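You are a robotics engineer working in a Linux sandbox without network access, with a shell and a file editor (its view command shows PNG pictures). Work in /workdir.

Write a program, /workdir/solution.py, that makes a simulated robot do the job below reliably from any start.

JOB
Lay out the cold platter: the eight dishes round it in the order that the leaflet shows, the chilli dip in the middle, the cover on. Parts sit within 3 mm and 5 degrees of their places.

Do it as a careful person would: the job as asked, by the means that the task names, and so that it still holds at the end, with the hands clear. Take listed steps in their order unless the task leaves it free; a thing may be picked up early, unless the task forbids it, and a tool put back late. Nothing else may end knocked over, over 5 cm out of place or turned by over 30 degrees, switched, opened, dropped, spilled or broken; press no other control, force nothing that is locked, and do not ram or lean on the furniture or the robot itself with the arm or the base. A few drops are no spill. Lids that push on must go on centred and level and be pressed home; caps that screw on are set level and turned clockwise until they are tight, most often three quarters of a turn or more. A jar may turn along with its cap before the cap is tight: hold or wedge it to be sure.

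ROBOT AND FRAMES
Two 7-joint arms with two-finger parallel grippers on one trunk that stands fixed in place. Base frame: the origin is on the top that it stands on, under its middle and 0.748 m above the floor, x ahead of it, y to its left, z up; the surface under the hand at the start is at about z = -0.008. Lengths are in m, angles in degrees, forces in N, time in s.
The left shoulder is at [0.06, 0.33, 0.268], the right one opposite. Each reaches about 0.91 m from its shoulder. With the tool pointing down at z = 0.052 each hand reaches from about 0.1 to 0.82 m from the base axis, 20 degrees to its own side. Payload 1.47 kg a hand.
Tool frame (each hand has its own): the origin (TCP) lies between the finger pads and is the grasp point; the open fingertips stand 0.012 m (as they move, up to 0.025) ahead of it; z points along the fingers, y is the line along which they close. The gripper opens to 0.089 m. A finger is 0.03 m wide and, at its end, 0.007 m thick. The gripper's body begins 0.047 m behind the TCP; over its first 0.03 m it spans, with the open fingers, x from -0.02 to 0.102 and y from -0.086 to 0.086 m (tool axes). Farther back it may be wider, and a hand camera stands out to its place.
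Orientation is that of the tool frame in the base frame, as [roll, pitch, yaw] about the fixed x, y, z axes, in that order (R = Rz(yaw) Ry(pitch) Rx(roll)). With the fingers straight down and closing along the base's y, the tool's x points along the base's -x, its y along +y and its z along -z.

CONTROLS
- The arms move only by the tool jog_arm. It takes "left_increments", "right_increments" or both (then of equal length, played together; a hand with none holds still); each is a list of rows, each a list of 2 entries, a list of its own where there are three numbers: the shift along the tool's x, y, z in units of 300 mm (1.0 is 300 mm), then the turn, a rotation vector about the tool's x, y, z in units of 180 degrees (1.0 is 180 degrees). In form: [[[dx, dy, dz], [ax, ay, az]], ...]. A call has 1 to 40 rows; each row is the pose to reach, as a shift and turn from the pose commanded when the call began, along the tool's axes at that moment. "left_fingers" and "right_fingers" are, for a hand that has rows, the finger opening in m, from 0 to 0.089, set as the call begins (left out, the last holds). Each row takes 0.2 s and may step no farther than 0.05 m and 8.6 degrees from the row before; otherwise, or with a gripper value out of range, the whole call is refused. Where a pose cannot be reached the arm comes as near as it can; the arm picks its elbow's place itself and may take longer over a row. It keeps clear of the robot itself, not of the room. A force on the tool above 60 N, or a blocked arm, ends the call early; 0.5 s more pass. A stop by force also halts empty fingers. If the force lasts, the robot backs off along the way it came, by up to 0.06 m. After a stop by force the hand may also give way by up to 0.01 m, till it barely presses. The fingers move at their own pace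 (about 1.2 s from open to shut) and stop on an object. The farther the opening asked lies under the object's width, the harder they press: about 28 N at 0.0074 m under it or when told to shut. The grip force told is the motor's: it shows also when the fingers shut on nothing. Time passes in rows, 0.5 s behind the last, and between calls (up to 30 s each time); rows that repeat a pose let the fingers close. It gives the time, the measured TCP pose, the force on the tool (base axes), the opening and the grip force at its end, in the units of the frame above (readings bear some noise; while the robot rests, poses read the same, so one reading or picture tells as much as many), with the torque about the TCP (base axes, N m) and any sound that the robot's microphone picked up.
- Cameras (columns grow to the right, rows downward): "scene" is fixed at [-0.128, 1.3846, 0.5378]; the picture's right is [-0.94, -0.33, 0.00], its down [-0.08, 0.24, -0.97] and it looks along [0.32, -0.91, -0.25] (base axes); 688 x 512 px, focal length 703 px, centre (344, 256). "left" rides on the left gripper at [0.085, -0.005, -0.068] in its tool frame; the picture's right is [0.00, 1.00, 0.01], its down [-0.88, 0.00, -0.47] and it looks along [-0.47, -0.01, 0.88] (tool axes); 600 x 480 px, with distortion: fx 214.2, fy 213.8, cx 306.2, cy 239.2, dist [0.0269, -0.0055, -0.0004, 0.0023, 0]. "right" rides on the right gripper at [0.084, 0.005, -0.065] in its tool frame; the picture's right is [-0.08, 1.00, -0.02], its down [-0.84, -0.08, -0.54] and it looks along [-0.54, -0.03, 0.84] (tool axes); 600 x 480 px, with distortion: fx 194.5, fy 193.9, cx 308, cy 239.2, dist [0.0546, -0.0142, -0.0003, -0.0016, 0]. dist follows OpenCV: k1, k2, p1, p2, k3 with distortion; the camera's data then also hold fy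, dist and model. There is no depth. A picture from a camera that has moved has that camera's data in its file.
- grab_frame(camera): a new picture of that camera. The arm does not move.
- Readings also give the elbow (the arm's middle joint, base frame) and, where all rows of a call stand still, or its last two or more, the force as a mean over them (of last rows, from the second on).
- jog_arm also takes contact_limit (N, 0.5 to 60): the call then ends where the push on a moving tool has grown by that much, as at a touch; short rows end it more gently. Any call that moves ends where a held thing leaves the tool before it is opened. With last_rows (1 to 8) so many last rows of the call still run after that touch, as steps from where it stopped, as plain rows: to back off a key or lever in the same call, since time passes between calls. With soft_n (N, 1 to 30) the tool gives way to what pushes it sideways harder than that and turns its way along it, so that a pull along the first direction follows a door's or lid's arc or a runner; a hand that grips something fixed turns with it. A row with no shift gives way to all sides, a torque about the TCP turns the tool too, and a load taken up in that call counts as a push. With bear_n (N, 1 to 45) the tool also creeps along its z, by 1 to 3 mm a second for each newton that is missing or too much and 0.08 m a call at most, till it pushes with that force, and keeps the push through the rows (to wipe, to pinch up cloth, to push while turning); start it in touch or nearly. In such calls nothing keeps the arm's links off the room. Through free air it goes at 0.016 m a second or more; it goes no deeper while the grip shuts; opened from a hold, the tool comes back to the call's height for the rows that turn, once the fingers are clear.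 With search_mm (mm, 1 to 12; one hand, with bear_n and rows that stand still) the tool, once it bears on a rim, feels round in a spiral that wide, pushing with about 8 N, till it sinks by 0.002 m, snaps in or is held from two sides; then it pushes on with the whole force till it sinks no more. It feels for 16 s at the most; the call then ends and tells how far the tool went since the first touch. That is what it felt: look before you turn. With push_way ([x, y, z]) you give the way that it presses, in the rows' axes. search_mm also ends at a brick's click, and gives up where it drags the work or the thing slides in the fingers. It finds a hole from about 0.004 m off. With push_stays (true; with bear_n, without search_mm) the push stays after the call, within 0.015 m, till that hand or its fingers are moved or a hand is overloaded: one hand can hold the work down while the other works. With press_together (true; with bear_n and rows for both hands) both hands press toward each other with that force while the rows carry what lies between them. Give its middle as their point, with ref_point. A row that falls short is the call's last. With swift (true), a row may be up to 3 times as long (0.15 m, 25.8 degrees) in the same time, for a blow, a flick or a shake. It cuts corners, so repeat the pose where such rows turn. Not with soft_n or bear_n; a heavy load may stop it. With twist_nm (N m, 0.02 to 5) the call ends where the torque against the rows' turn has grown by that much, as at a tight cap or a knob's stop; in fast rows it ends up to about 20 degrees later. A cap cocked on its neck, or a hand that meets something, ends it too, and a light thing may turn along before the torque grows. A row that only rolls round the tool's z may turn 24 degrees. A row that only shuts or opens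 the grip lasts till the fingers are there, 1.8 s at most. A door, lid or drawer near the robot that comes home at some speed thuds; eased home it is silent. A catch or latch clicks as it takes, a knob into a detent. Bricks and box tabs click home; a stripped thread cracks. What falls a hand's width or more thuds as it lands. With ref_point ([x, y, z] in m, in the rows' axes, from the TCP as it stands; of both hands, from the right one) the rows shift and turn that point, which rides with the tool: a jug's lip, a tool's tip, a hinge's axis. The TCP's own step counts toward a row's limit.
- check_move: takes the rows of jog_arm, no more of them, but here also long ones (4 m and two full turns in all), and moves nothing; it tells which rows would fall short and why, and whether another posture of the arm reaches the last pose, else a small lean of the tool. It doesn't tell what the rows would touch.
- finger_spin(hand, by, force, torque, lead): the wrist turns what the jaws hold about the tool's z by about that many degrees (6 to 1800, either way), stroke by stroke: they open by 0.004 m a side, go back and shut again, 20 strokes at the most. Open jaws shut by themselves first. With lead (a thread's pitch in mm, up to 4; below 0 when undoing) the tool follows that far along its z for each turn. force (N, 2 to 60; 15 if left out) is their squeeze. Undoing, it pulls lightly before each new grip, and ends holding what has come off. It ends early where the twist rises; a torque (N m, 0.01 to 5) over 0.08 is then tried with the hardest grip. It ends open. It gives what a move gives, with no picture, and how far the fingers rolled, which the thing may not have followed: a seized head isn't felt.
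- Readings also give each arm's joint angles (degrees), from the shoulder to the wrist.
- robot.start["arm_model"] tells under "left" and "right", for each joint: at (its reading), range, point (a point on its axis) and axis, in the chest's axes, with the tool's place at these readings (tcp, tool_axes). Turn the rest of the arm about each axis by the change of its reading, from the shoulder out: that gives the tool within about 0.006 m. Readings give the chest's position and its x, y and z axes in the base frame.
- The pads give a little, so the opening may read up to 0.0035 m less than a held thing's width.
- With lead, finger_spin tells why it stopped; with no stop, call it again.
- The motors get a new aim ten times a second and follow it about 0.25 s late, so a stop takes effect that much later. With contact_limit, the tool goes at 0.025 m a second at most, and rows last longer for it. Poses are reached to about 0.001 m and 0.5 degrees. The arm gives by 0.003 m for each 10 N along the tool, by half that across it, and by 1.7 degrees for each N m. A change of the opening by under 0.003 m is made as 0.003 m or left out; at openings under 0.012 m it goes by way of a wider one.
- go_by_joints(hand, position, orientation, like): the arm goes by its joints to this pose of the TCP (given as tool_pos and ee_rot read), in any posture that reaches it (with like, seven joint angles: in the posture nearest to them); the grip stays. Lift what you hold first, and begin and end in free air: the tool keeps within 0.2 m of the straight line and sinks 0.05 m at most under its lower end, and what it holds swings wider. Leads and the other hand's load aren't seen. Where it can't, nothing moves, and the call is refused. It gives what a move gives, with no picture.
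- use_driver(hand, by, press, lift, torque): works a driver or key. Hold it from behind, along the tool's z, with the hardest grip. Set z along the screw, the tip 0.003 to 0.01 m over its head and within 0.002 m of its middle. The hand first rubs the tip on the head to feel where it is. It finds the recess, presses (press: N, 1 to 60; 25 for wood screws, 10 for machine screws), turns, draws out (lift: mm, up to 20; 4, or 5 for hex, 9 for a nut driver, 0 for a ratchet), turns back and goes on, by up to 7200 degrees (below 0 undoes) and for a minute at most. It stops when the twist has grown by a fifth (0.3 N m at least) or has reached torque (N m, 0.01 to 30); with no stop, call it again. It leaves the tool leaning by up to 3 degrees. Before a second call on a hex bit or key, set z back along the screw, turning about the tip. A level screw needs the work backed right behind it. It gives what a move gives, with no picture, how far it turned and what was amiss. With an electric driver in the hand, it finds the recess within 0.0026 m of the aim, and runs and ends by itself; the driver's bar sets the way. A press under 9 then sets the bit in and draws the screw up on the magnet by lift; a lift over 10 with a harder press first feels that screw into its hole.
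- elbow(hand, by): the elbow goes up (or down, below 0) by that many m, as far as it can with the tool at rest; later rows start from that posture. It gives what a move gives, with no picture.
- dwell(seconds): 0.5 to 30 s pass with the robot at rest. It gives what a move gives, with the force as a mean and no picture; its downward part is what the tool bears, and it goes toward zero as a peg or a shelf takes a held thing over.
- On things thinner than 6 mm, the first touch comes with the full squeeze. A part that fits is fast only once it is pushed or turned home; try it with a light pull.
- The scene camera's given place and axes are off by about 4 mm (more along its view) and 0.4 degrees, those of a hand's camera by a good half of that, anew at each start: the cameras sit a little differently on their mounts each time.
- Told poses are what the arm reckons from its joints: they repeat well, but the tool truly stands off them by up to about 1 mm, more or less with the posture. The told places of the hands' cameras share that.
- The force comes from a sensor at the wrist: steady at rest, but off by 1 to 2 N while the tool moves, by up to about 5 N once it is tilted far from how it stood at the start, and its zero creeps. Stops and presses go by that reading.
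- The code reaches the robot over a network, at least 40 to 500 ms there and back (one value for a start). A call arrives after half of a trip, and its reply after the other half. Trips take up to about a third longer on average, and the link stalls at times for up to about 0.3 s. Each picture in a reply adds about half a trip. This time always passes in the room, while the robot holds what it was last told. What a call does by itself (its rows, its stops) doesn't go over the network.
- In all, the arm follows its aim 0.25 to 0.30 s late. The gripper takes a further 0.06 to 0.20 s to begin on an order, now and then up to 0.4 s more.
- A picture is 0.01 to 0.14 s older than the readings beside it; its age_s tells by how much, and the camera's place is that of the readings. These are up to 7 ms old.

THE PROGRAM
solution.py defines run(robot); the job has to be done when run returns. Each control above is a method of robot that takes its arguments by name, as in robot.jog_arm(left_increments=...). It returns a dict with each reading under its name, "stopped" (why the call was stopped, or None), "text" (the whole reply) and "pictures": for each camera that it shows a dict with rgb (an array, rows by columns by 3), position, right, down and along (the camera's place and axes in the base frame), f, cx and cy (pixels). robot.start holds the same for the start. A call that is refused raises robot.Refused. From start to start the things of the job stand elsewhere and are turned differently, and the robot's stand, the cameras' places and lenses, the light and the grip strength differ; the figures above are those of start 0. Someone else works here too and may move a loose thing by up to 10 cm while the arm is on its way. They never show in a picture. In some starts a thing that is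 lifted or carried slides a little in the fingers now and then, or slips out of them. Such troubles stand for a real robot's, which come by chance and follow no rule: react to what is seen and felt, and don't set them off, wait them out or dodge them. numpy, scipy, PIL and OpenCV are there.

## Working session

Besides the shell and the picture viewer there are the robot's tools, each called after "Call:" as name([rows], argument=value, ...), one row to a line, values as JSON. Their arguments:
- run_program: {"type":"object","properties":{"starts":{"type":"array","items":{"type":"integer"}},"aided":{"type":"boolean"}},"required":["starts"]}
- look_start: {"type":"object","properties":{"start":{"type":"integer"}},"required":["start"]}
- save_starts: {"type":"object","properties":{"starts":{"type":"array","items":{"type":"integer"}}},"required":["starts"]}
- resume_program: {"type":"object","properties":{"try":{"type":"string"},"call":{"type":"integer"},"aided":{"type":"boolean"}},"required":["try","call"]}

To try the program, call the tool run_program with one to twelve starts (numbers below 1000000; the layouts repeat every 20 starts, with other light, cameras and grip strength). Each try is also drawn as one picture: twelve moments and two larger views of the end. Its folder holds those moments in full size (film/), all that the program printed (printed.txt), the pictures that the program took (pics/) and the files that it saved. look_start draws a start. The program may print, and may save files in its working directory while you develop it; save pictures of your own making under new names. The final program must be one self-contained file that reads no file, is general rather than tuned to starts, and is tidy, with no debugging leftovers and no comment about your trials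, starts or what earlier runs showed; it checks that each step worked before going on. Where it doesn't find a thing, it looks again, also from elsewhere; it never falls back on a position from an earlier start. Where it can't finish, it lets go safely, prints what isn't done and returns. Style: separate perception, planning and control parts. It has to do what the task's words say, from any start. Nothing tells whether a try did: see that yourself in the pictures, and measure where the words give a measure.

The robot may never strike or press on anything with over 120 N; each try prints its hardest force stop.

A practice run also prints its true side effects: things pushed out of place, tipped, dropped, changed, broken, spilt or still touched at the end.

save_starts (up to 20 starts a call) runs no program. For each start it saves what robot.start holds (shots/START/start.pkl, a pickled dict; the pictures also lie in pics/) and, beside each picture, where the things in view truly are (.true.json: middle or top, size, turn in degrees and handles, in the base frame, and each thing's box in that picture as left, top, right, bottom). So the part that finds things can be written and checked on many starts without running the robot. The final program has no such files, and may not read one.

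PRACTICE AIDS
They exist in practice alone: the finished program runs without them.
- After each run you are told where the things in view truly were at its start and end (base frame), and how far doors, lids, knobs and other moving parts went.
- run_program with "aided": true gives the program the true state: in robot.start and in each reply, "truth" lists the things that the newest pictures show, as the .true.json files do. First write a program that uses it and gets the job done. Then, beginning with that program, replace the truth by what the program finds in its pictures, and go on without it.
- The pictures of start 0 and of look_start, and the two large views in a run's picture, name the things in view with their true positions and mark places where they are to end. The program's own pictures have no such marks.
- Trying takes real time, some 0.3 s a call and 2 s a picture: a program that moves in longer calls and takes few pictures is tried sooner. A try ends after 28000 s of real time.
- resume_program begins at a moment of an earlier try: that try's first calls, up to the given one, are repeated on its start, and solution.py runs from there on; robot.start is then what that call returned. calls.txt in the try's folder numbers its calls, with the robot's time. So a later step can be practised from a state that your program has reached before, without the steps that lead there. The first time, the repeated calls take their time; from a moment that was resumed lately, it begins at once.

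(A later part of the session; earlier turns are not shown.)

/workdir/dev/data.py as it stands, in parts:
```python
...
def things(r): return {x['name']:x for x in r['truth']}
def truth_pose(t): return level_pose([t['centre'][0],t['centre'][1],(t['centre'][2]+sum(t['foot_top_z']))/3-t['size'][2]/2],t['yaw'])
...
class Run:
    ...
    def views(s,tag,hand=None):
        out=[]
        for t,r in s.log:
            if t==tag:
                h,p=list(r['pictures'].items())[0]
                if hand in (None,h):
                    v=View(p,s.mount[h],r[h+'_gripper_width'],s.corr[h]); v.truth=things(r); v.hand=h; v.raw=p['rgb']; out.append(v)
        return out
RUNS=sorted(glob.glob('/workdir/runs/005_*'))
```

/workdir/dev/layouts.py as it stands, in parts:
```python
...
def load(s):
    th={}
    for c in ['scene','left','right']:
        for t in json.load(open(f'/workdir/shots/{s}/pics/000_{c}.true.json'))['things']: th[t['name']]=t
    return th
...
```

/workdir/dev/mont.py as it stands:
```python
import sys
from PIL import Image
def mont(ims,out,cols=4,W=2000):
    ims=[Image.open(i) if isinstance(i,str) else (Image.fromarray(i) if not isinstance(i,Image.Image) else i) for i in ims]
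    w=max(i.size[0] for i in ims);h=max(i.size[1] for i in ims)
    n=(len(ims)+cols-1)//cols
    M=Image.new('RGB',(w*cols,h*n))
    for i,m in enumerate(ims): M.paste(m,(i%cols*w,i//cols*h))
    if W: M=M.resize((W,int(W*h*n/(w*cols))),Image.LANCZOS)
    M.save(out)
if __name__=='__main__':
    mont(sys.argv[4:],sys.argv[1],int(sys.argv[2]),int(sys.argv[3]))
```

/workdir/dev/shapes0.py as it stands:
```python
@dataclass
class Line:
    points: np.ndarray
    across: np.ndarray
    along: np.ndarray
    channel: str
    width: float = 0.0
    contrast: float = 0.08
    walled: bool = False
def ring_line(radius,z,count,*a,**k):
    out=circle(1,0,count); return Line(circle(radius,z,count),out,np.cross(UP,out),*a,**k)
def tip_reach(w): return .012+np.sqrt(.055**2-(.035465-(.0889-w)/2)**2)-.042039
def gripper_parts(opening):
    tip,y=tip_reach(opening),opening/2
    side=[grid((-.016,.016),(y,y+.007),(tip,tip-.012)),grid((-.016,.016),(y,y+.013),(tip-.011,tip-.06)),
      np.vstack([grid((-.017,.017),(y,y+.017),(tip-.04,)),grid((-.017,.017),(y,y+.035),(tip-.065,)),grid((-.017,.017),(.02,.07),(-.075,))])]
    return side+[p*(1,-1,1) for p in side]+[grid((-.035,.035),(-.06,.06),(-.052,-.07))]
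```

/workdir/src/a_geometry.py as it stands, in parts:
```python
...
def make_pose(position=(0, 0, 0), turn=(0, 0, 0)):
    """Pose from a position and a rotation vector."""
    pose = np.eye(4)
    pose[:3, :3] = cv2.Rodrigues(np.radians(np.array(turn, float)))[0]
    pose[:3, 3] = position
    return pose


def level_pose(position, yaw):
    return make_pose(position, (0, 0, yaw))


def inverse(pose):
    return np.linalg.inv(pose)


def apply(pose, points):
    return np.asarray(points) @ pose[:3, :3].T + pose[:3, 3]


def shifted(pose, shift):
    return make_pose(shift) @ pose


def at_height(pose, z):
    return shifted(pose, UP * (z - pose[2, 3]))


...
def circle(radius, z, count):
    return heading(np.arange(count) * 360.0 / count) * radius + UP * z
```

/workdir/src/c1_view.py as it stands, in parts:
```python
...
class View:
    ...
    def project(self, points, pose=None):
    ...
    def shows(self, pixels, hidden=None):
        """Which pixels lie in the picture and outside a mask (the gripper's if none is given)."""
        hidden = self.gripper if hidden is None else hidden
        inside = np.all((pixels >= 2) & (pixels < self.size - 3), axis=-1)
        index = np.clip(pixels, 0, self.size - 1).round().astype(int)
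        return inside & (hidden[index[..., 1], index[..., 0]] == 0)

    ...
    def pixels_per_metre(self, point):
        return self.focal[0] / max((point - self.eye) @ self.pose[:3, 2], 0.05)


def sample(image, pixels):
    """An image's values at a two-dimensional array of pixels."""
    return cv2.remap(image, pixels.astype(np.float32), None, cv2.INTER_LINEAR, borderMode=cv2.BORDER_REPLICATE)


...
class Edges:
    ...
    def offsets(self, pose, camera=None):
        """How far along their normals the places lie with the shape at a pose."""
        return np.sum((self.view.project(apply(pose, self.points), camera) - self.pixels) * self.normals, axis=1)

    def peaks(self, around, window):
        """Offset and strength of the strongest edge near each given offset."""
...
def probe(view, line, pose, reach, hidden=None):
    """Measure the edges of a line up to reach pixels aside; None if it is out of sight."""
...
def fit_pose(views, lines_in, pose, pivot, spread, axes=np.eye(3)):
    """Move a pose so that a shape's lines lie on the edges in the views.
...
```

View /workdir/start0/pics/000_scene.png

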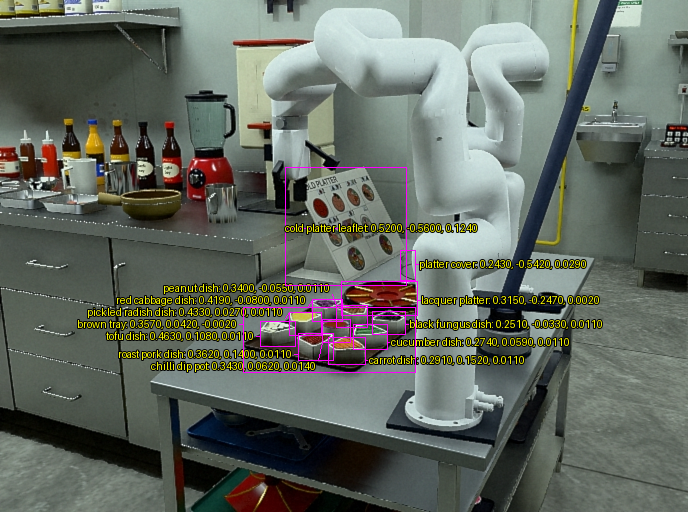

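```bash
cd /workdir && cat > /tmp/pre.py <<'E'
for f in ['src/a_geometry.py','dev/shapes0.py','src/c1_view.py','dev/data.py']: exec(open('/workdir/'+f).read())
import sys; sys.path.insert(0,'/workdir/dev')
from mont import mont
np.set_printoptions(precision=3,suppress=True,linewidth=200)
E
cat > /tmp/a.py <<'E'
exec(open('/tmp/pre.py').read())
R=Run(RUNS[0])
mont([v.raw for t in ('survey','leaflet','tray','final') for v in R.views(t)],'/tmp/m.png',3,1800)
import json
for k,v in things(R.log[0][1]).items(): print(v)
E
python3 /tmp/a.py; ls runs/005_start0 runs/005_start0/film shots/0 shots/0/pics
```

```text
{'name': 'lacquer platter', 'centre': [0.315, -0.247, 0.002], 'size': [0.23, 0.23, 0.021], 'yaw': -90.0, 'tilt': 0, 'foot_top_z': [-0.008, 0.012]}
{'name': 'roast pork dish', 'centre': [0.362, 0.14, 0.011], 'size': [0.074, 0.06, 0.03], 'yaw': 78.0, 'tilt': 0, 'foot_top_z': [-0.005, 0.026]}
{'name': 'cucumber dish', 'centre': [0.274, 0.059, 0.011], 'size': [0.074, 0.06, 0.03], 'yaw': 33.0, 'tilt': 0, 'foot_top_z': [-0.005, 0.026]}
{'name': 'tofu dish', 'centre': [0.463, 0.108, 0.011], 'size': [0.074, 0.06, 0.03], 'yaw': 166.0, 'tilt': 0, 'foot_top_z': [-0.005, 0.026]}
{'name': 'carrot dish', 'centre': [0.291, 0.152, 0.011], 'size': [0.074, 0.06, 0.03], 'yaw': 140.0, 'tilt': 0, 'foot_top_z': [-0.005, 0.026]}
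{'name': 'black fungus dish', 'centre': [0.251, -0.033, 0.011], 'size': [0.074, 0.06, 0.03], 'yaw': -106.0, 'tilt': 0, 'foot_top_z': [-0.005, 0.026]}
{'name': 'pickled radish dish', 'centre': [0.433, 0.027, 0.011], 'size': [0.074, 0.06, 0.03], 'yaw': -174.0, 'tilt': 0, 'foot_top_z': [-0.005, 0.026]}
{'name': 'peanut dish', 'centre': [0.34, -0.055, 0.011], 'size': [0.074, 0.06, 0.03], 'yaw': -146.0, 'tilt': 0, 'foot_top_z': [-0.005, 0.026]}
{'name': 'red cabbage dish', 'centre': [0.419, -0.08, 0.011], 'size': [0.074, 0.06, 0.03], 'yaw': 75.0, 'tilt': 0, 'foot_top_z': [-0.005, 0.026]}
{'name': 'chilli dip pot', 'centre': [0.343, 0.062, 0.014], 'size': [0.059, 0.059, 0.037], 'yaw': -61.0, 'tilt': 0, 'foot_top_z': [-0.005, 0.032]}
{'name': 'platter cover', 'centre': [0.243, -0.542, 0.029], 'size': [0.225, 0.225, 0.075], 'yaw': -153.0, 'tilt': 0, 'foot_top_z': [-0.008, 0.067]}
{'name': 'brown tray', 'centre': [0.357, 0.042, -0.002], 'size': [0.3, 0.266, 0.013], 'yaw': -100.0, 'tilt': 0, 'foot_top_z': [-0.008, 0.004]}
{'name': 'cold platter leaflet', 'centre': [0.52, -0.56, 0.124], 'size': [0.42, 0.193, 0.265], 'yaw': -99.0, 'tilt': 0, 'foot_top_z': [-0.008, 0.257]}
runs/005_start0:
cal.pkl
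calls.txt
film
film.png
log.pkl
pics
printed.txt
solution.py

runs/005_start0/film:
00_0s.png
01_22s.png
02_44s.png
03_62s.png
04_80s.png
05_105s.png
06_128s.png
07_169s.png
08_205s.png
09_243s.png
10_305s.png
11_352s.png

shots/0:
pics
start.pkl

shots/0/pics:
000_left.json
000_left.png
000_left.true.json
000_right.json
000_right.png
000_right.true.json
000_scene.json
000_scene.png
000_scene.true.json
```

View /tmp/m.png

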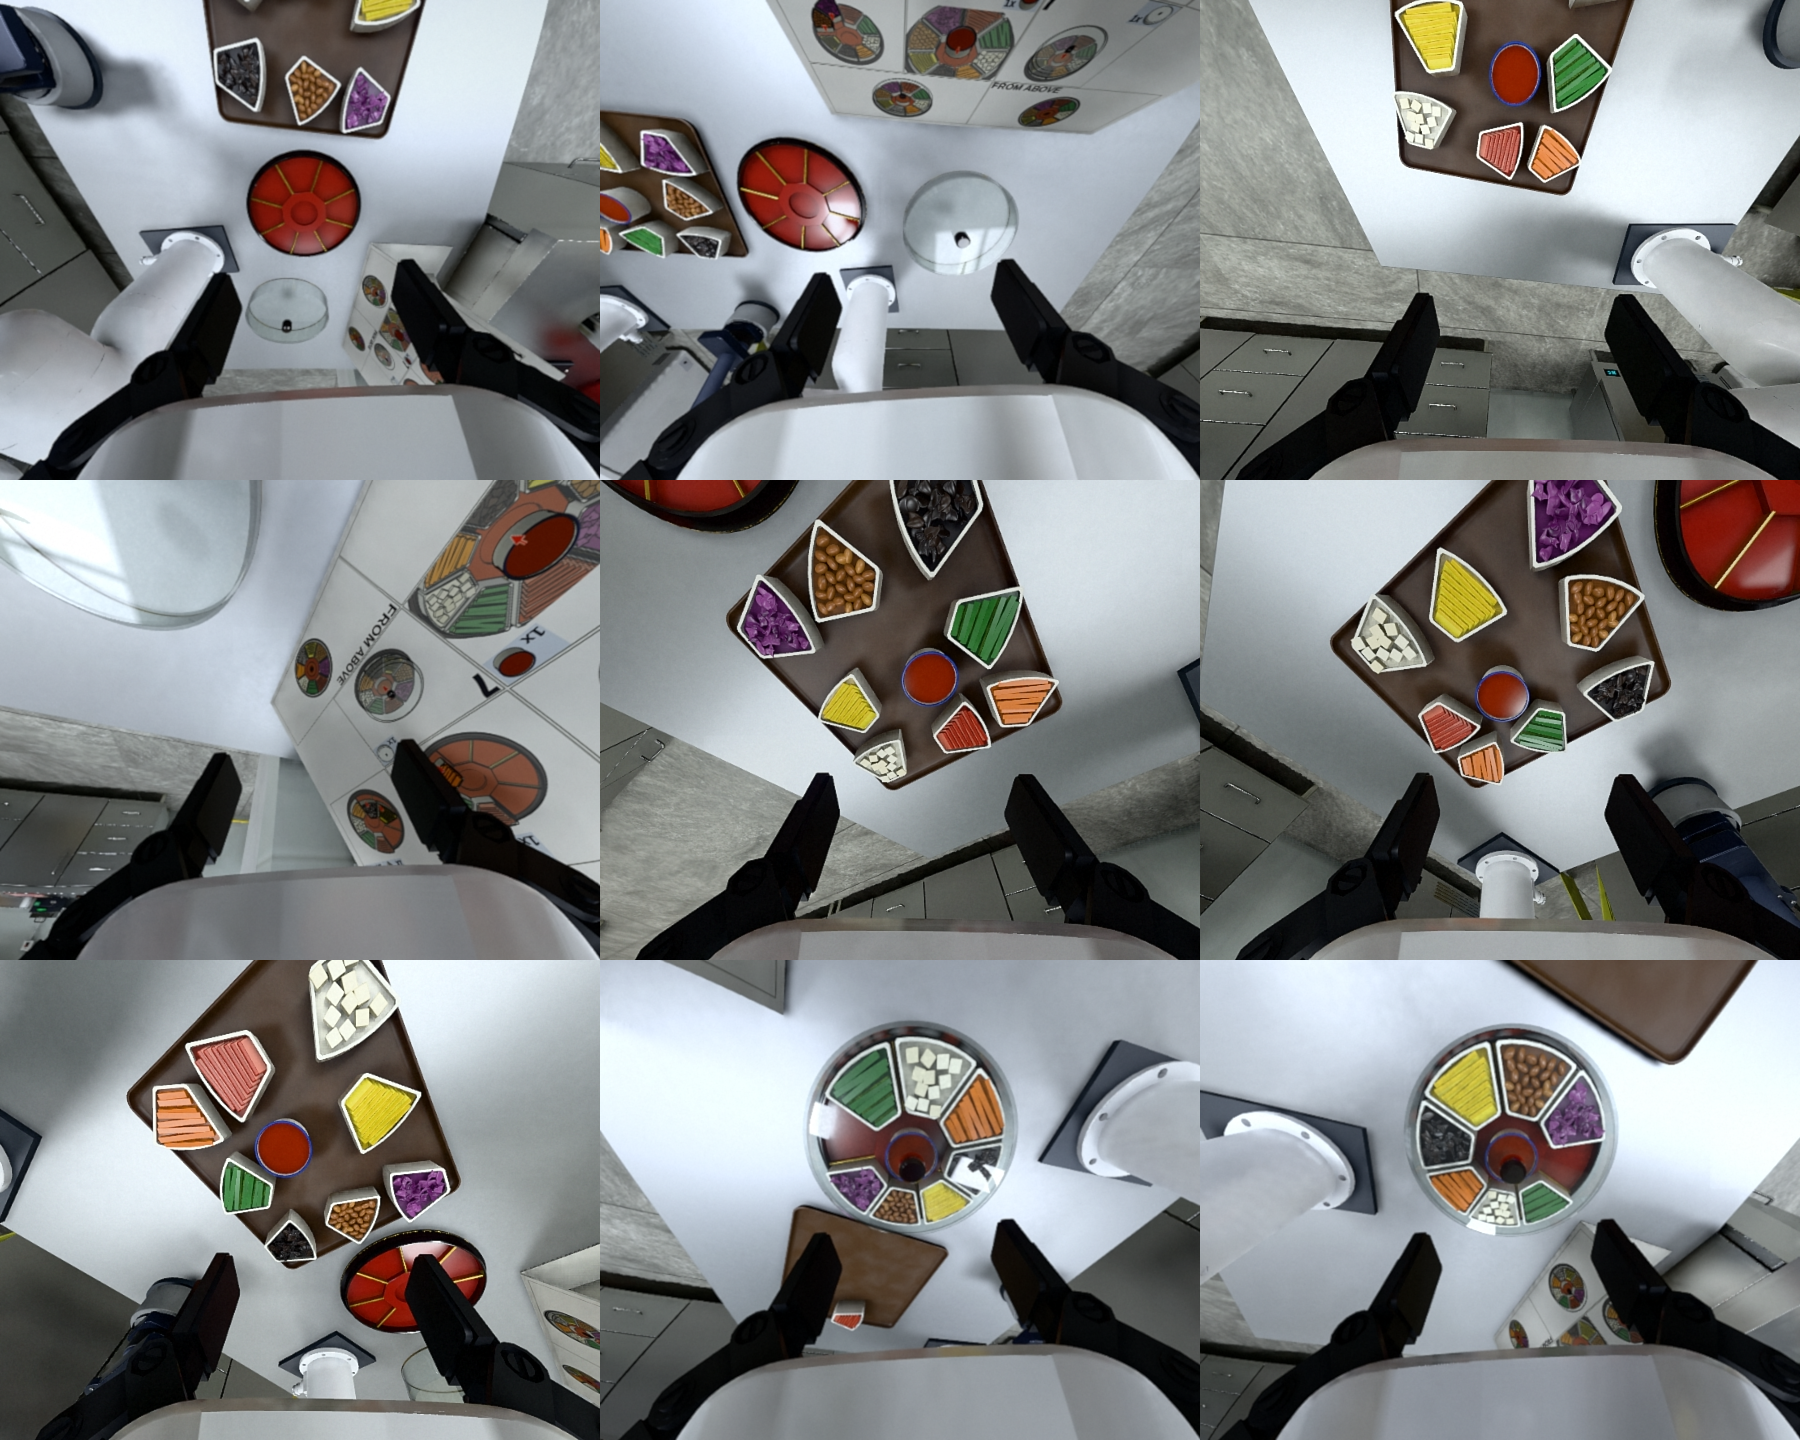

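```bash
cd /workdir && cat > /tmp/a.py <<'E'
exec(open('/tmp/pre.py').read())
ims=[]
for d in RUNS:
    R=Run(d)
    L=[things(r)['cold platter leaflet'] for t,r in R.log if 'truth' in r and 'cold platter leaflet' in things(r)][0]
    P=level_pose([L['centre'][0],L['centre'][1],R.table],L['yaw'])
    S=P@make_pose((0,-.0965,0),(63,0,0))
    pts=np.stack(np.meshgrid(np.arange(-.24,.24,.001),np.arange(.33,-.03,-.001)),-1); pts=np.dstack([pts,0*pts[...,0]])
    for v in R.views('survey','right')[-1:]+R.views('leaflet'):
        im=sample(np.asarray(v.raw),v.project(apply(S,pts)))
        cv2.rectangle(im,(30,33),(450,330),(255,0,0),1)
        ims.append(im)
    print(R.name,L)
mont(ims,'/tmp/m.png',4,1920)
E
python3 /tmp/a.py
```

```text
start0 {'name': 'cold platter leaflet', 'centre': [0.52, -0.56, 0.124], 'size': [0.42, 0.193, 0.265], 'yaw': -99.0, 'tilt': 0, 'foot_top_z': [-0.008, 0.257]}
start12 {'name': 'cold platter leaflet', 'centre': [0.552, -0.521, 0.127], 'size': [0.42, 0.193, 0.265], 'yaw': -98.0, 'tilt': 0, 'foot_top_z': [-0.006, 0.26]}
start18 {'name': 'cold platter leaflet', 'centre': [0.736, -0.189, 0.13], 'size': [0.42, 0.193, 0.265], 'yaw': -58.0, 'tilt': 0, 'foot_top_z': [-0.003, 0.263]}
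start2 {'name': 'cold platter leaflet', 'centre': [0.654, -0.396, 0.13], 'size': [0.42, 0.193, 0.265], 'yaw': -89.0, 'tilt': 0, 'foot_top_z': [-0.003, 0.263]}
start4 {'name': 'cold platter leaflet', 'centre': [0.581, -0.357, 0.131], 'size': [0.42, 0.193, 0.265], 'yaw': -103.0, 'tilt': 0, 'foot_top_z': [-0.002, 0.264]}
start5 {'name': 'cold platter leaflet', 'centre': [0.525, -0.333, 0.126], 'size': [0.42, 0.193, 0.265], 'yaw': -96.0, 'tilt': 0, 'foot_top_z': [-0.007, 0.259]}
start6 {'name': 'cold platter leaflet', 'centre': [0.631, -0.171, 0.132], 'size': [0.42, 0.193, 0.265], 'yaw': -78.0, 'tilt': 0, 'foot_top_z': [-0.001, 0.264]}
start9 {'name': 'cold platter leaflet', 'centre': [0.564, -0.424, 0.125], 'size': [0.42, 0.193, 0.265], 'yaw': -97.0, 'tilt': 0, 'foot_top_z': [-0.008, 0.258]}
```

View /tmp/m.png

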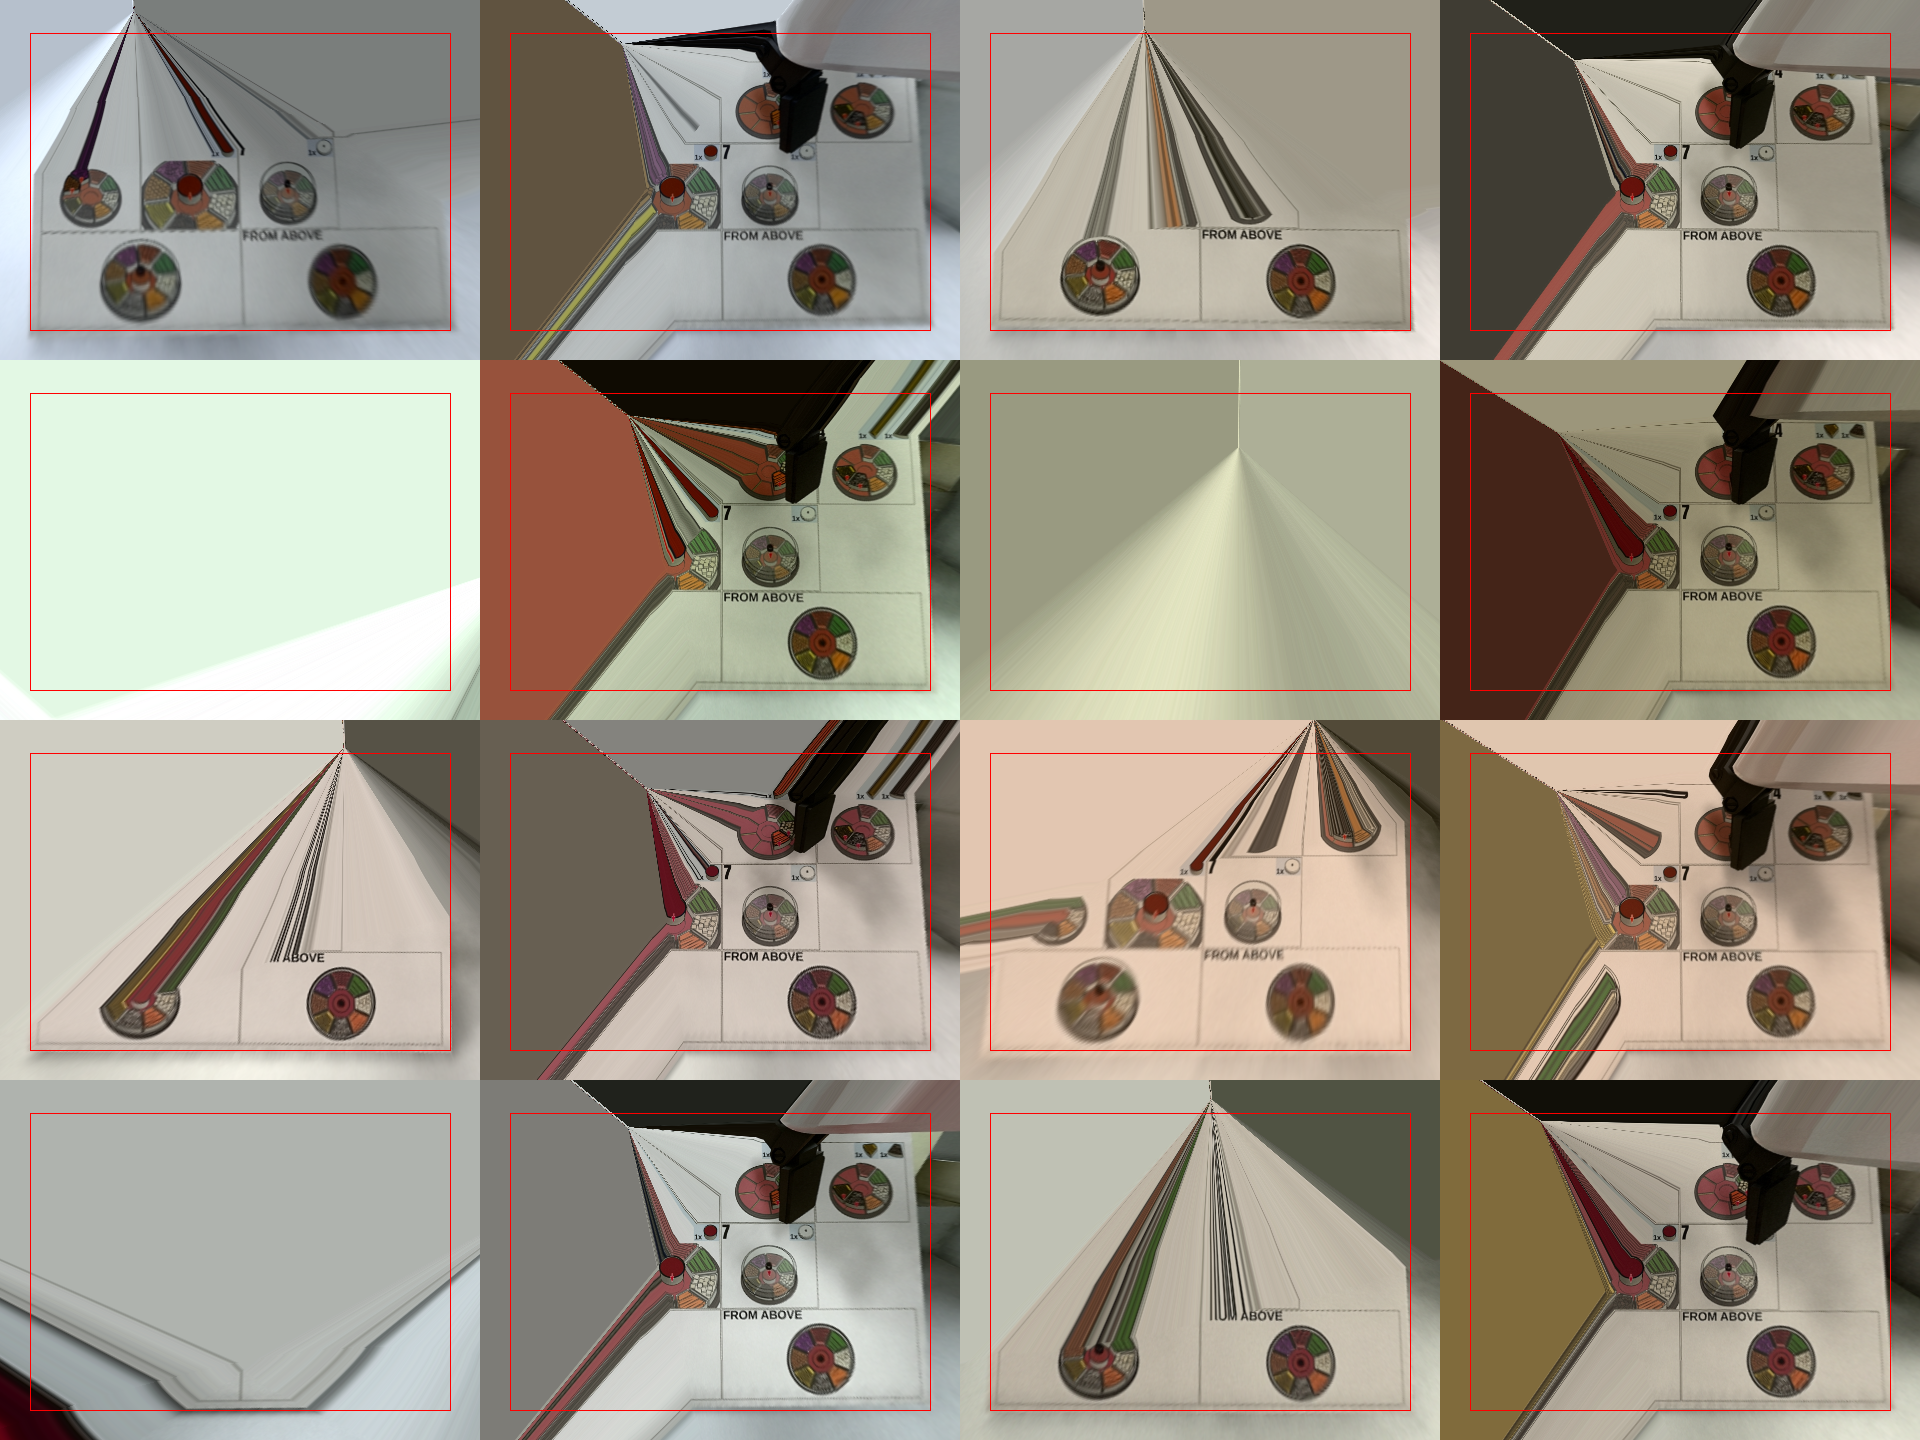

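```bash
cd /workdir && cat dev/layouts.py | head -12; cat > /tmp/a.py <<'E'
exec(open('/tmp/pre.py').read())
import json
for i in list(range(20))+[25,45,500005]:
    st=pickle.load(open(f'shots/{i}/start.pkl','rb')); T={}
    for c in ('scene','left','right'):
        t=json.load(open(f'shots/{i}/pics/000_{c}.true.json')); t=t['things'] if isinstance(t,dict) else t
        T.update({x['name']:x for x in t})
    g=lambda n:(np.array(T[n]['centre'][:2]),T[n]['yaw']) if n in T else (None,)
    print(i,np.array(st['left_tool_pos']),round(st['left_ee_rot'][2]),np.array(st['right_tool_pos']),round(st['right_ee_rot'][2]),'P',*g('lacquer platter'),'L',*g('cold platter leaflet'),'T',*g('brown tray'),'C',*g('platter cover'))
print(st['arm_model']); print([k for k in st])
E
python3 /tmp/a.py
```

```text
import json,pickle,numpy as np,os
def load(s):
    th={}
    for c in ['scene','left','right']:
        for t in json.load(open(f'/workdir/shots/{s}/pics/000_{c}.true.json'))['things']: th[t['name']]=t
    return th
def outline(t):
    if 'pot' in t['name']:
        a=np.linspace(0,6.283,120); P=np.c_[np.cos(a),np.sin(a)]*t['size'][0]/2
    else:
        s=t['size'][0]/.07
        a=np.linspace(-.355,.355,50); arc=np.c_[np.sin(a)*.0985,np.cos(a)*.0985-.07]
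0 [0.463 0.003 0.281] 180 [ 0.235 -0.69   0.285] 180 P [ 0.315 -0.247] -90.0 L [ 0.52 -0.56] -99.0 T [0.357 0.042] -100.0 C [ 0.243 -0.542] -153.0
1 [0.423 0.378 0.247] -180 [0.463 0.008 0.241] 180 P [ 0.346 -0.018] -106.0 L [ 0.583 -0.313] -92.0 T [0.417 0.263] -93.0 C [ 0.274 -0.303] -47.0
2 [0.452 0.243 0.263] -180 [ 0.42  -0.194  0.257] -180 P [ 0.344 -0.104] 152.0 L [ 0.654 -0.396] -89.0 T [0.361 0.227] -90.0 C [ 0.392 -0.476] -30.0
3 [0.393 0.326 0.285] 180 [ 0.462 -0.033  0.303] -180 P [ 0.271 -0.062] -91.0 L [ 0.579 -0.36 ] -88.0 T [0.314 0.234] -88.0 C [ 0.291 -0.34 ] -95.0
4 [0.445 0.286 0.242] -180 [ 0.371 -0.125  0.319] 180 P [ 0.371 -0.09 ] -99.0 L [ 0.581 -0.357] -103.0 T [0.411 0.249] -100.0 C [ 0.27  -0.428] -127.0
5 [0.49  0.435 0.242] 180 [ 0.456 -0.079  0.268] 180 P [ 0.245 -0.08 ] 24.0 L [ 0.525 -0.333] -96.0 T [0.29  0.285] -91.0 C [ 0.256 -0.417] -170.0
6 [0.455 0.278 0.238] 180 [ 0.377 -0.107  0.336] -180 P [ 0.379 -0.168] 1.0 L [ 0.631 -0.171] -78.0 T [0.311 0.222] -79.0 C [ 0.421 -0.511] -45.0
7 [0.468 0.367 0.233] -180 [ 0.381 -0.092  0.339] -180 P [ 0.3   -0.055] -137.0 L [ 0.614 -0.278] -95.0 T [0.392 0.275] -95.0 C [ 0.287 -0.377] -93.0
8 [0.382 0.087 0.33 ] 180 [ 0.417 -0.2    0.304] 180 P [ 0.362 -0.182] 68.0 L [ 0.67  -0.349] -77.0 T [0.301 0.131] -84.0 C [ 0.393 -0.515] 107.0
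9 [0.435 0.158 0.256] -180 [ 0.441 -0.14   0.292] 180 P [ 0.331 -0.172] 18.0 L [ 0.564 -0.424] -97.0 T [0.358 0.15 ] -91.0 C [ 0.232 -0.448] 77.0
10 [0.476 0.243 0.239] 180 [ 0.383 -0.082  0.315] 180 P [ 0.31 -0.1 ] 2.0 L [ 0.57  -0.413] -88.0 T [0.325 0.247] -105.0 C [ 0.298 -0.424] -114.0
11 [0.431 0.479 0.318] 180 [ 0.461 -0.032  0.318] -180 P [0.327 0.004] -87.0 L [ 0.613 -0.105] -81.0 T [0.322 0.304] -83.0 C [ 0.332 -0.304] -47.0
12 [ 0.46  -0.048  0.258] -180 [ 0.359 -0.476  0.33 ] -180 P [ 0.305 -0.284] -71.0 L [ 0.552 -0.521] -98.0 T [0.364 0.025] -97.0 C [ 0.209 -0.622] -147.0
13 [0.426 0.183 0.308] 180 [ 0.437 -0.152  0.275] 180 P [ 0.371 -0.123] -124.0 L [ 0.662 -0.275] -81.0 T [0.324 0.198] -86.0 C [ 0.342 -0.47 ] 172.0
14 [0.446 0.447 0.256] -180 [ 0.46  -0.055  0.264] 180 P [ 0.309 -0.053] 50.0 L [ 0.566 -0.316] -102.0 T [0.388 0.309] -91.0 C [ 0.286 -0.376] 170.0
15 [0.314 0.64  0.327] -180 [ 0.385 -0.073  0.304] 180 P [ 0.34  -0.081] -147.0 L None T None C [ 0.326 -0.423] 82.0
16 [0.383 0.083 0.327] -180 [ 0.449 -0.266  0.24 ] 180 P [ 0.332 -0.229] -120.0 L [ 0.604 -0.399] -93.0 T [0.352 0.126] -94.0 C [ 0.23  -0.555] -65.0
17 [0.415 0.294 0.249] 180 [ 0.375 -0.113  0.343] 180 P [ 0.32  -0.052] 2.0 L [ 0.588 -0.38 ] -92.0 T [0.389 0.247] -94.0 C [ 0.283 -0.403] 68.0
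18 [0.441 0.142 0.257] 180 [ 0.382 -0.261  0.337] 180 P [ 0.372 -0.18 ] 157.0 L [ 0.736 -0.189] -58.0 T [0.218 0.129] -64.0 C [ 0.549 -0.511] 111.0
19 [0.461 0.325 0.25 ] 180 [ 0.44  -0.142  0.277] -180 P [ 0.36  -0.068] -129.0 L [ 0.592 -0.36 ] -98.0 T [0.433 0.256] -96.0 C [ 0.259 -0.416] 82.0
25 [0.484 0.43  0.272] -180 [ 0.49  -0.016  0.321] 180 P [ 0.245 -0.08 ] 24.0 L [ 0.525 -0.333] -96.0 T [0.29  0.285] -91.0 C [ 0.255 -0.417] -170.0
45 [0.402 0.353 0.319] 180 [ 0.385 -0.071  0.292] 180 P [ 0.245 -0.08 ] 24.0 L [ 0.525 -0.333] -96.0 T [0.29  0.285] -91.0 C [ 0.255 -0.417] -170.0
500005 [0.43  0.339 0.264] 180 [ 0.382 -0.087  0.287] 180 P [ 0.245 -0.08 ] 24.0 L [ 0.525 -0.333] -96.0 T [0.29  0.285] -91.0 C [ 0.255 -0.417] -170.0
{'left': {'at': [72.38, -45.24, -56.2, 128.82, -36.56, 82.25, -148.4], 'range': [[-175.0, 175.0], [-116.0, 118.0], [-175.0, 175.0], [-3.0, 181.0], [-175.0, 175.0], [-95.0, 178.0], [-175.0, 175.0]], 'point': [[0.06, 0.33, 0.0], [0.06, 0.33, 0.0], [-0.003, 0.5283, 0.2063], [0.0448, 0.5219, 0.2271], [0.3652, 0.3791, 0.243], [0.3652, 0.3791, 0.243], [0.4301, 0.3392, 0.1461]], 'axis': [[0.0, 0.0, -1.0], [0.9531, 0.3027, 0.0], [0.2149, -0.6768, -0.7041], [0.353, 0.7261, -0.5901], [-0.8442, 0.5191, 0.1337], [0.5238, 0.8518, 0.0002], [-0.0011, 0.0004, 1.0]], 'slides': [False, False, False, False, False, False, False], 'tcp': [0.4302, 0.3391, -0.0037], 'tool_axes': [[-1.0, -0.0003, -0.0011], [-0.0003, 1.0, -0.0004], [0.0011, -0.0004, -1.0]]}, 'right': {'at': [44.29, -14.5, -6.5, 122.23, -1.71, 72.23, -141.39], 'range': [[-175.0, 175.0], [-116.0, 118.0], [-175.0, 175.0], [-3.0, 181.0], [-175.0, 175.0], [-95.0, 178.0], [-175.0, 175.0]], 'point': [[0.06, -0.33, 0.0], [0.06, -0.33, 0.0], [0.0075, -0.3812, 0.2837], [0.0478, -0.3502, 0.2968], [0.3229, -0.1342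, 0.2658], [0.3229, -0.1342, 0.2658], [0.3823, -0.087, 0.1687]], 'axis': [[0.0, 0.0, 1.0], [-0.6982, 0.7159, 0.0], [-0.1793, -0.1749, 0.9681], [-0.6153, 0.7878, 0.0284], [0.745, 0.5928, -0.3058], [-0.6227, 0.7825, 0.0], [-0.0006, -0.0004, -1.0]], 'slides': [False, False, False, False, False, False, False], 'tcp': [0.3822, -0.087, 0.0189], 'tool_axes': [[-1.0, 0.0016, 0.0006], [0.0016, 1.0, -0.0004], [-0.0006, -0.0004, -1.0]]}}
['stopped', 'text', 'clock', 'left_tool_pos', 'left_ee_rot', 'left_wrist_force', 'left_ft_torque', 'left_gripper_width', 'left_grip_force', 'left_joint angles', 'left_elbow', 'right_tool_pos', 'right_ee_rot', 'right_wrist_force', 'right_ft_torque', 'right_gripper_width', 'right_grip_force', 'right_joint angles', 'right_elbow', 'chest position', 'chest axes', 'pictures', 'arm_model']
```

```bash
cd /workdir && cat > /tmp/a.py <<'E'
exec(open('/tmp/pre.py').read())
ims=[]
for d in RUNS[1:7:2]:
    R=Run(d)
    for t in ('hover','carry','placed'):
        ims.append(np.asarray(R.views(t)[-1].raw)[:400])
mont(ims,'/tmp/m.png',3,1800)
E
python3 /tmp/a.py; grep -h -B3 LOST runs/005_*/printed.txt | grep -E "=====|LOST" | cut -c1-170
```

```text
===== black fungus dish left 176.6
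   LOST {'name': 'black fungus dish', 'centre': [0.252, -0.031, 0.011], 'size': [0.074, 0.06, 0.03], 'yaw': -106.0, 'tilt': 0, 'foot_top_z': [-0.005, 0.026]}
===== peanut dish left 237.8
   LOST {'name': 'peanut dish', 'centre': [0.341, -0.057, 0.011], 'size': [0.074, 0.06, 0.03], 'yaw': -147.0, 'tilt': 0, 'foot_top_z': [-0.005, 0.026]}
===== chilli dip pot right 278.2
   LOST {'name': 'chilli dip pot', 'centre': [0.387, -0.171, 0.022], 'size': [0.059, 0.059, 0.037], 'yaw': -18.0, 'tilt': 86, 'foot_top_z': [-0.016, 0.06]}
===== cucumber dish left 136.9
   LOST {'name': 'cucumber dish', 'centre': [0.348, 0.358, 0.017], 'size': [0.074, 0.06, 0.031], 'yaw': 67.0, 'tilt': 0, 'foot_top_z': [0.002, 0.033]}
===== carrot dish left 181.8
   LOST {'name': 'carrot dish', 'centre': [0.321, 0.266, 0.017], 'size': [0.074, 0.06, 0.031], 'yaw': 68.0, 'tilt': 0, 'foot_top_z': [0.002, 0.033]}
===== pickled radish dish left 254.9
   LOST {'name': 'pickled radish dish', 'centre': [0.392, 0.146, 0.017], 'size': [0.074, 0.06, 0.031], 'yaw': -79.0, 'tilt': 0, 'foot_top_z': [0.002, 0.033]}
===== pickled radish dish left 276.6
   LOST {'name': 'pickled radish dish', 'centre': [0.392, 0.144, 0.017], 'size': [0.074, 0.06, 0.031], 'yaw': -78.0, 'tilt': 0, 'foot_top_z': [0.002, 0.033]}
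```

View /tmp/m.png

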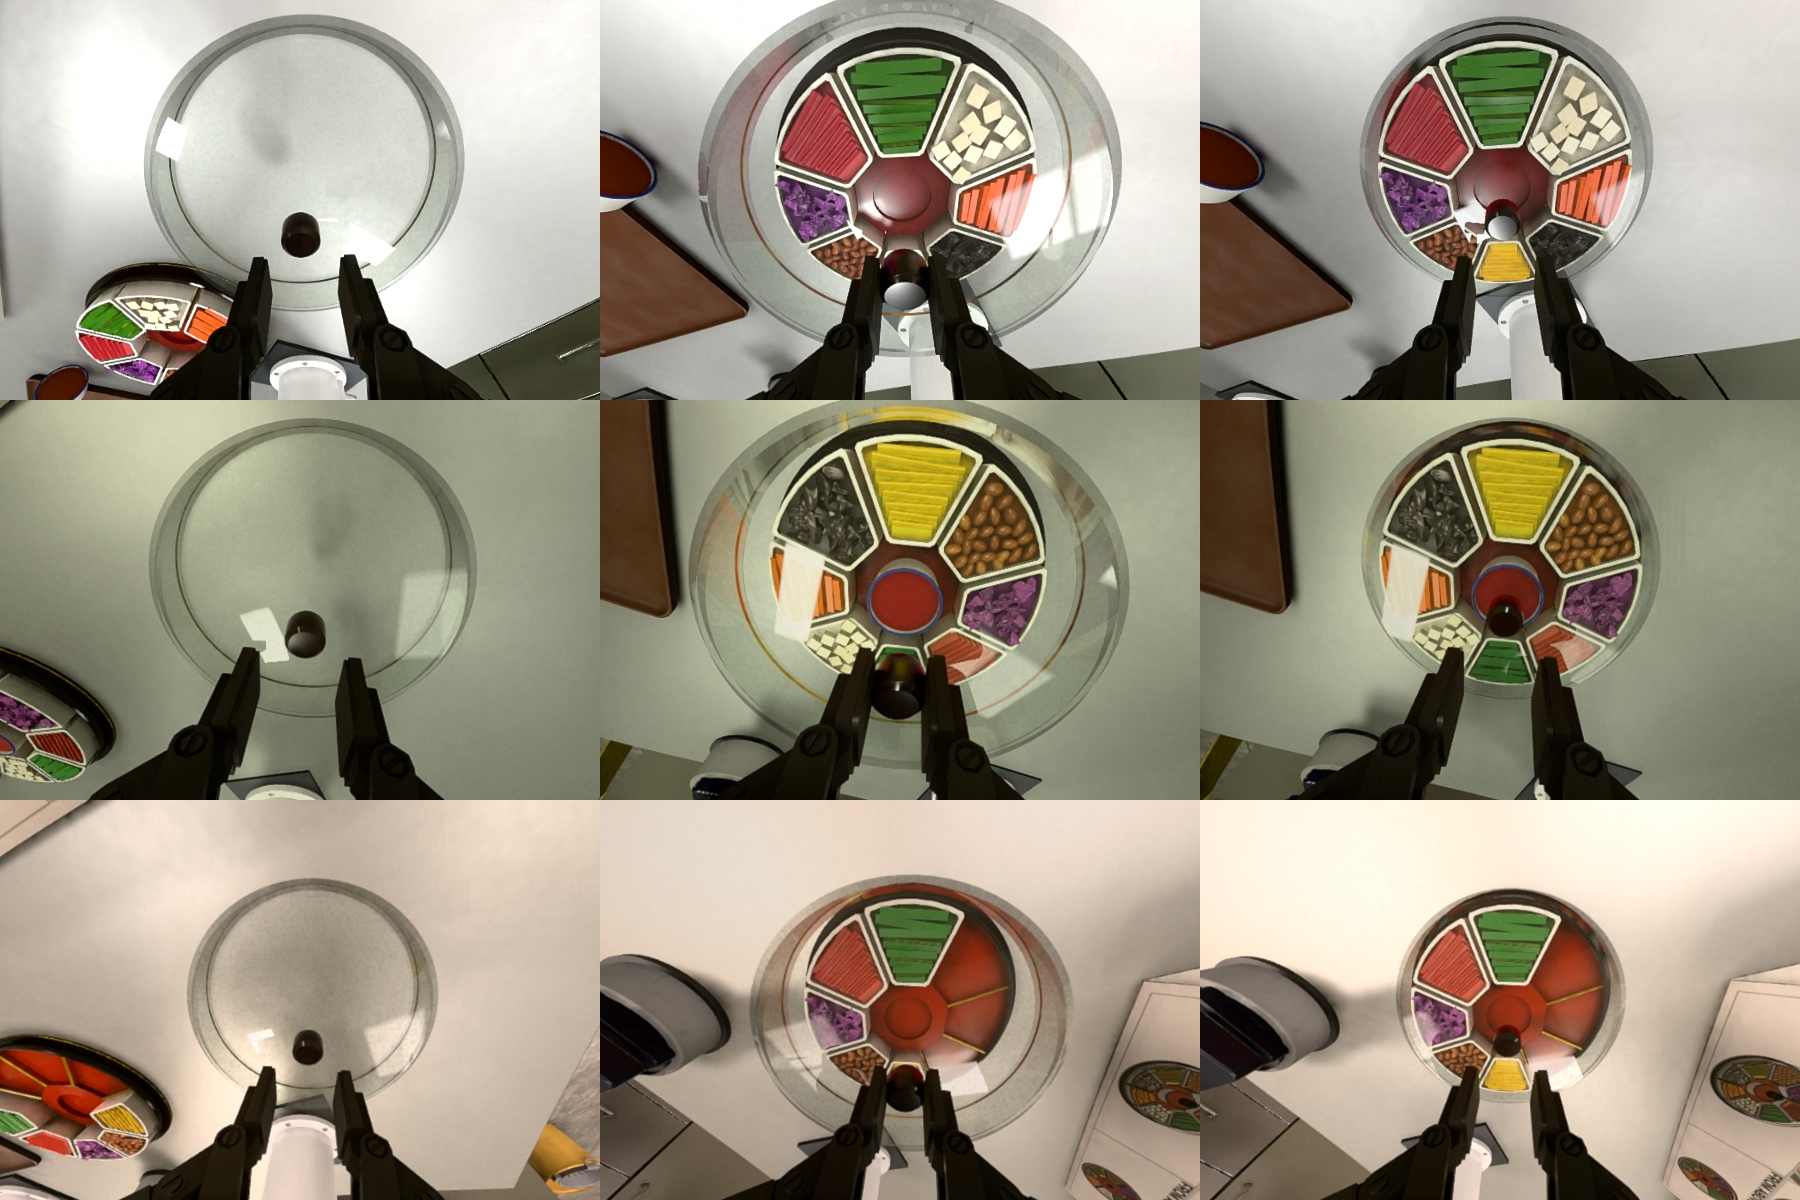

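```bash
cd /workdir && cat > /tmp/a.py <<'E'
exec(open('/tmp/pre.py').read())
def sil(rings,eye):
    key=[(np.sum((l.points-eye)*l.across,1))/(eye[2]-l.points[:,2]) for l in rings]
    best=np.argmax(key,0)
    return [Line(l.points[best==i],l.across[best==i],l.along[best==i],l.channel,0,l.contrast) for i,l in enumerate(rings)]
G=np.array([[.109,.002],[.110,.048],[.0125,.0725],[.0125,.05]])
def clines(s,v,pose):
    eye=apply(inverse(pose),v.eye)
    foot=ring_line(*G[0]*s,90,'dark',.0015,.05)
    return [foot,sil([ring_line(*G[1]*s,90,'dark',0,.05),foot],eye)[0]]+sil([ring_line(*g*s,30,'dark') for g in G[2:]],eye)
for d in RUNS:
    R=Run(d)
    V=R.views('survey','right')+R.views('calib','right')+R.views('leaflet')+R.views('hover')[-1:]
    T=at_height(truth_pose(V[-1].truth['platter cover']),R.table); M=[];sc=[]
    for v in V:
        f=fit_pose([v],lambda v,p:[(l,None) for l in clines(R.scale,v,p)],T,np.zeros(3),[.002,.002,.002,0,0,0]); sc.append((round(f.score,2),round(f.seen,2)))
        if f.seen<.6: continue
        for k,l in enumerate(clines(R.scale,v,f.pose)):
            e=probe(v,l,f.pose,5)
            if e: M.append((k,e,*e.peaks(0,3)))
    def res(x):
        P=shifted(T,[x[0]/1000,x[1]/1000,0]); o=[]
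        for k,e,off,ht in M:
            S=np.eye(4); S[2,3]=x[3+2*k]/1000
            S[0,0]=S[1,1]=1+x[2+2*k]/1000/G[k,0]
            o.append((e.offsets(P@S)-off)*ht)
        return np.concatenate(o+[x*.05])
    r=least_squares(res,np.zeros(10),loss='soft_l1',f_scale=.3)
    print(R.name,r.x[:2],r.x[2:]+G.ravel()*1000,round(np.std(r.fun),2),sc[-1])
    V=R.views('tray'); T=at_height(truth_pose(V[-1].truth['chilli dip pot']),R.table+.0036); M=[]
    l=ring_line(.0273*R.scale,.036*R.scale,40,'blue',.003)
    for v in V:
        e=probe(v,l,T,5); M.append((e,*e.peaks(0,2)))
    def res(x):
        S=np.eye(4); S[0,0]=S[1,1]=1+x[3]/27.3
        return np.concatenate([(e.offsets(shifted(T,x[:3]/1000)@S)-off)*ht for e,off,ht in M])
    print('    pot',least_squares(res,np.zeros(4),loss='soft_l1',f_scale=.3).x,np.mean([m[2].mean() for m in M]))
E
python3 /tmp/a.py
```

```text
start0 [-0.281 -0.239] [109.223   3.252 107.948  45.188  12.775  70.941  12.114  52.434] 0.55 (0.45, 0.87)
    pot [-0.154  0.734  1.037  0.149] 0.7270809
start12 [ 0.544 -0.018] [110.313  -0.521 109.963  39.212  12.686  68.197  11.411  47.73 ] 0.67 (0.43, 0.9)
    pot [-0.359 -0.452  0.971  0.161] 0.7140812
start18 [-0.141  0.192] [110.084   1.42  112.208  43.072  12.125  70.773  11.69   49.453] 0.59 (0.45, 0.89)
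    pot [ 0.3    0.329  2.079 -0.255] 0.63337636
start2 [-1.267  0.575] [109.596   2.438 108.702  43.386  12.369  70.614  11.765  50.748] 0.64 (0.46, 0.87)
    pot [-0.41  -0.566  1.155  0.227] 0.72321457
start4 [-0.483  0.947] [109.804   0.416 108.537  42.256  12.163  69.244  11.213  47.52 ] 0.82 (0.48, 0.91)
    pot [0.053 1.238 0.303 0.123] 0.73295164
start5 [-0.514 -0.155] [109.346   0.601 108.919  42.296  12.215  69.281  10.959  48.213] 0.74 (0.45, 0.9)
    pot [-0.22  -0.386  0.434  0.084] 0.65284216
start6 [-0.108  0.217] [109.34    1.917 108.342  44.67   12.024  70.823  11.486  49.381] 0.57 (0.5, 0.9)
    pot [ 0.24  -0.389  0.995  0.262] 0.7644604
start9 [-0.792 -0.117] [109.771   2.185 109.016  46.252  12.327  70.635  12.482  51.464] 0.64 (0.45, 0.84)
    pot [-0.335  0.359  1.754  0.146] 0.6411543
```

```bash
cd /workdir && cat > /tmp/a.py <<'E'
exec(open('/tmp/pre.py').read())
ims=[]
for d in [RUNS[0],RUNS[3],RUNS[1]]:
    R=Run(d)
    V=R.views('calib','right')+R.views('leaflet')
    v0=R.views('hover')[-1]
    T=at_height(truth_pose(v0.truth['platter cover']),R.table)
    def sz(v):
        p=v.project(apply(T,circle(.11,.04,30))); return v.shows(p).mean()*v.pixels_per_metre(T[:3,3])*v.shows(v.project(apply(T,[[0,0,.06]])))[0]
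    for v in [v0,max(V,key=sz)]:
        p=v.project(apply(T,circle(.115*R.scale,.04,30))); p=np.clip(p,0,v.size); c=(p.min(0)+p.max(0))/2; k=950/max((p.max(0)-p.min(0))*(1,1.3))
        A=np.array([[k,0,500-k*c[0]],[0,k,370-k*c[1]]]); im=cv2.warpAffine(np.asarray(v.raw),A,(1000,740),flags=cv2.INTER_CUBIC)
        for r,z in ((.1097,.0015),(.109,.044),(.0122,.0705),(.0118,.05)):
            for q in v.project(apply(T,circle(r,z,24)*R.scale)): cv2.circle(im,tuple((A@[*q,1]).round().astype(int)),1,(255,0,0),-1)
        ims.append(im)
mont(ims,'/tmp/m.png',2,1700)
E
python3 /tmp/a.py
```

```text
(no output)
```

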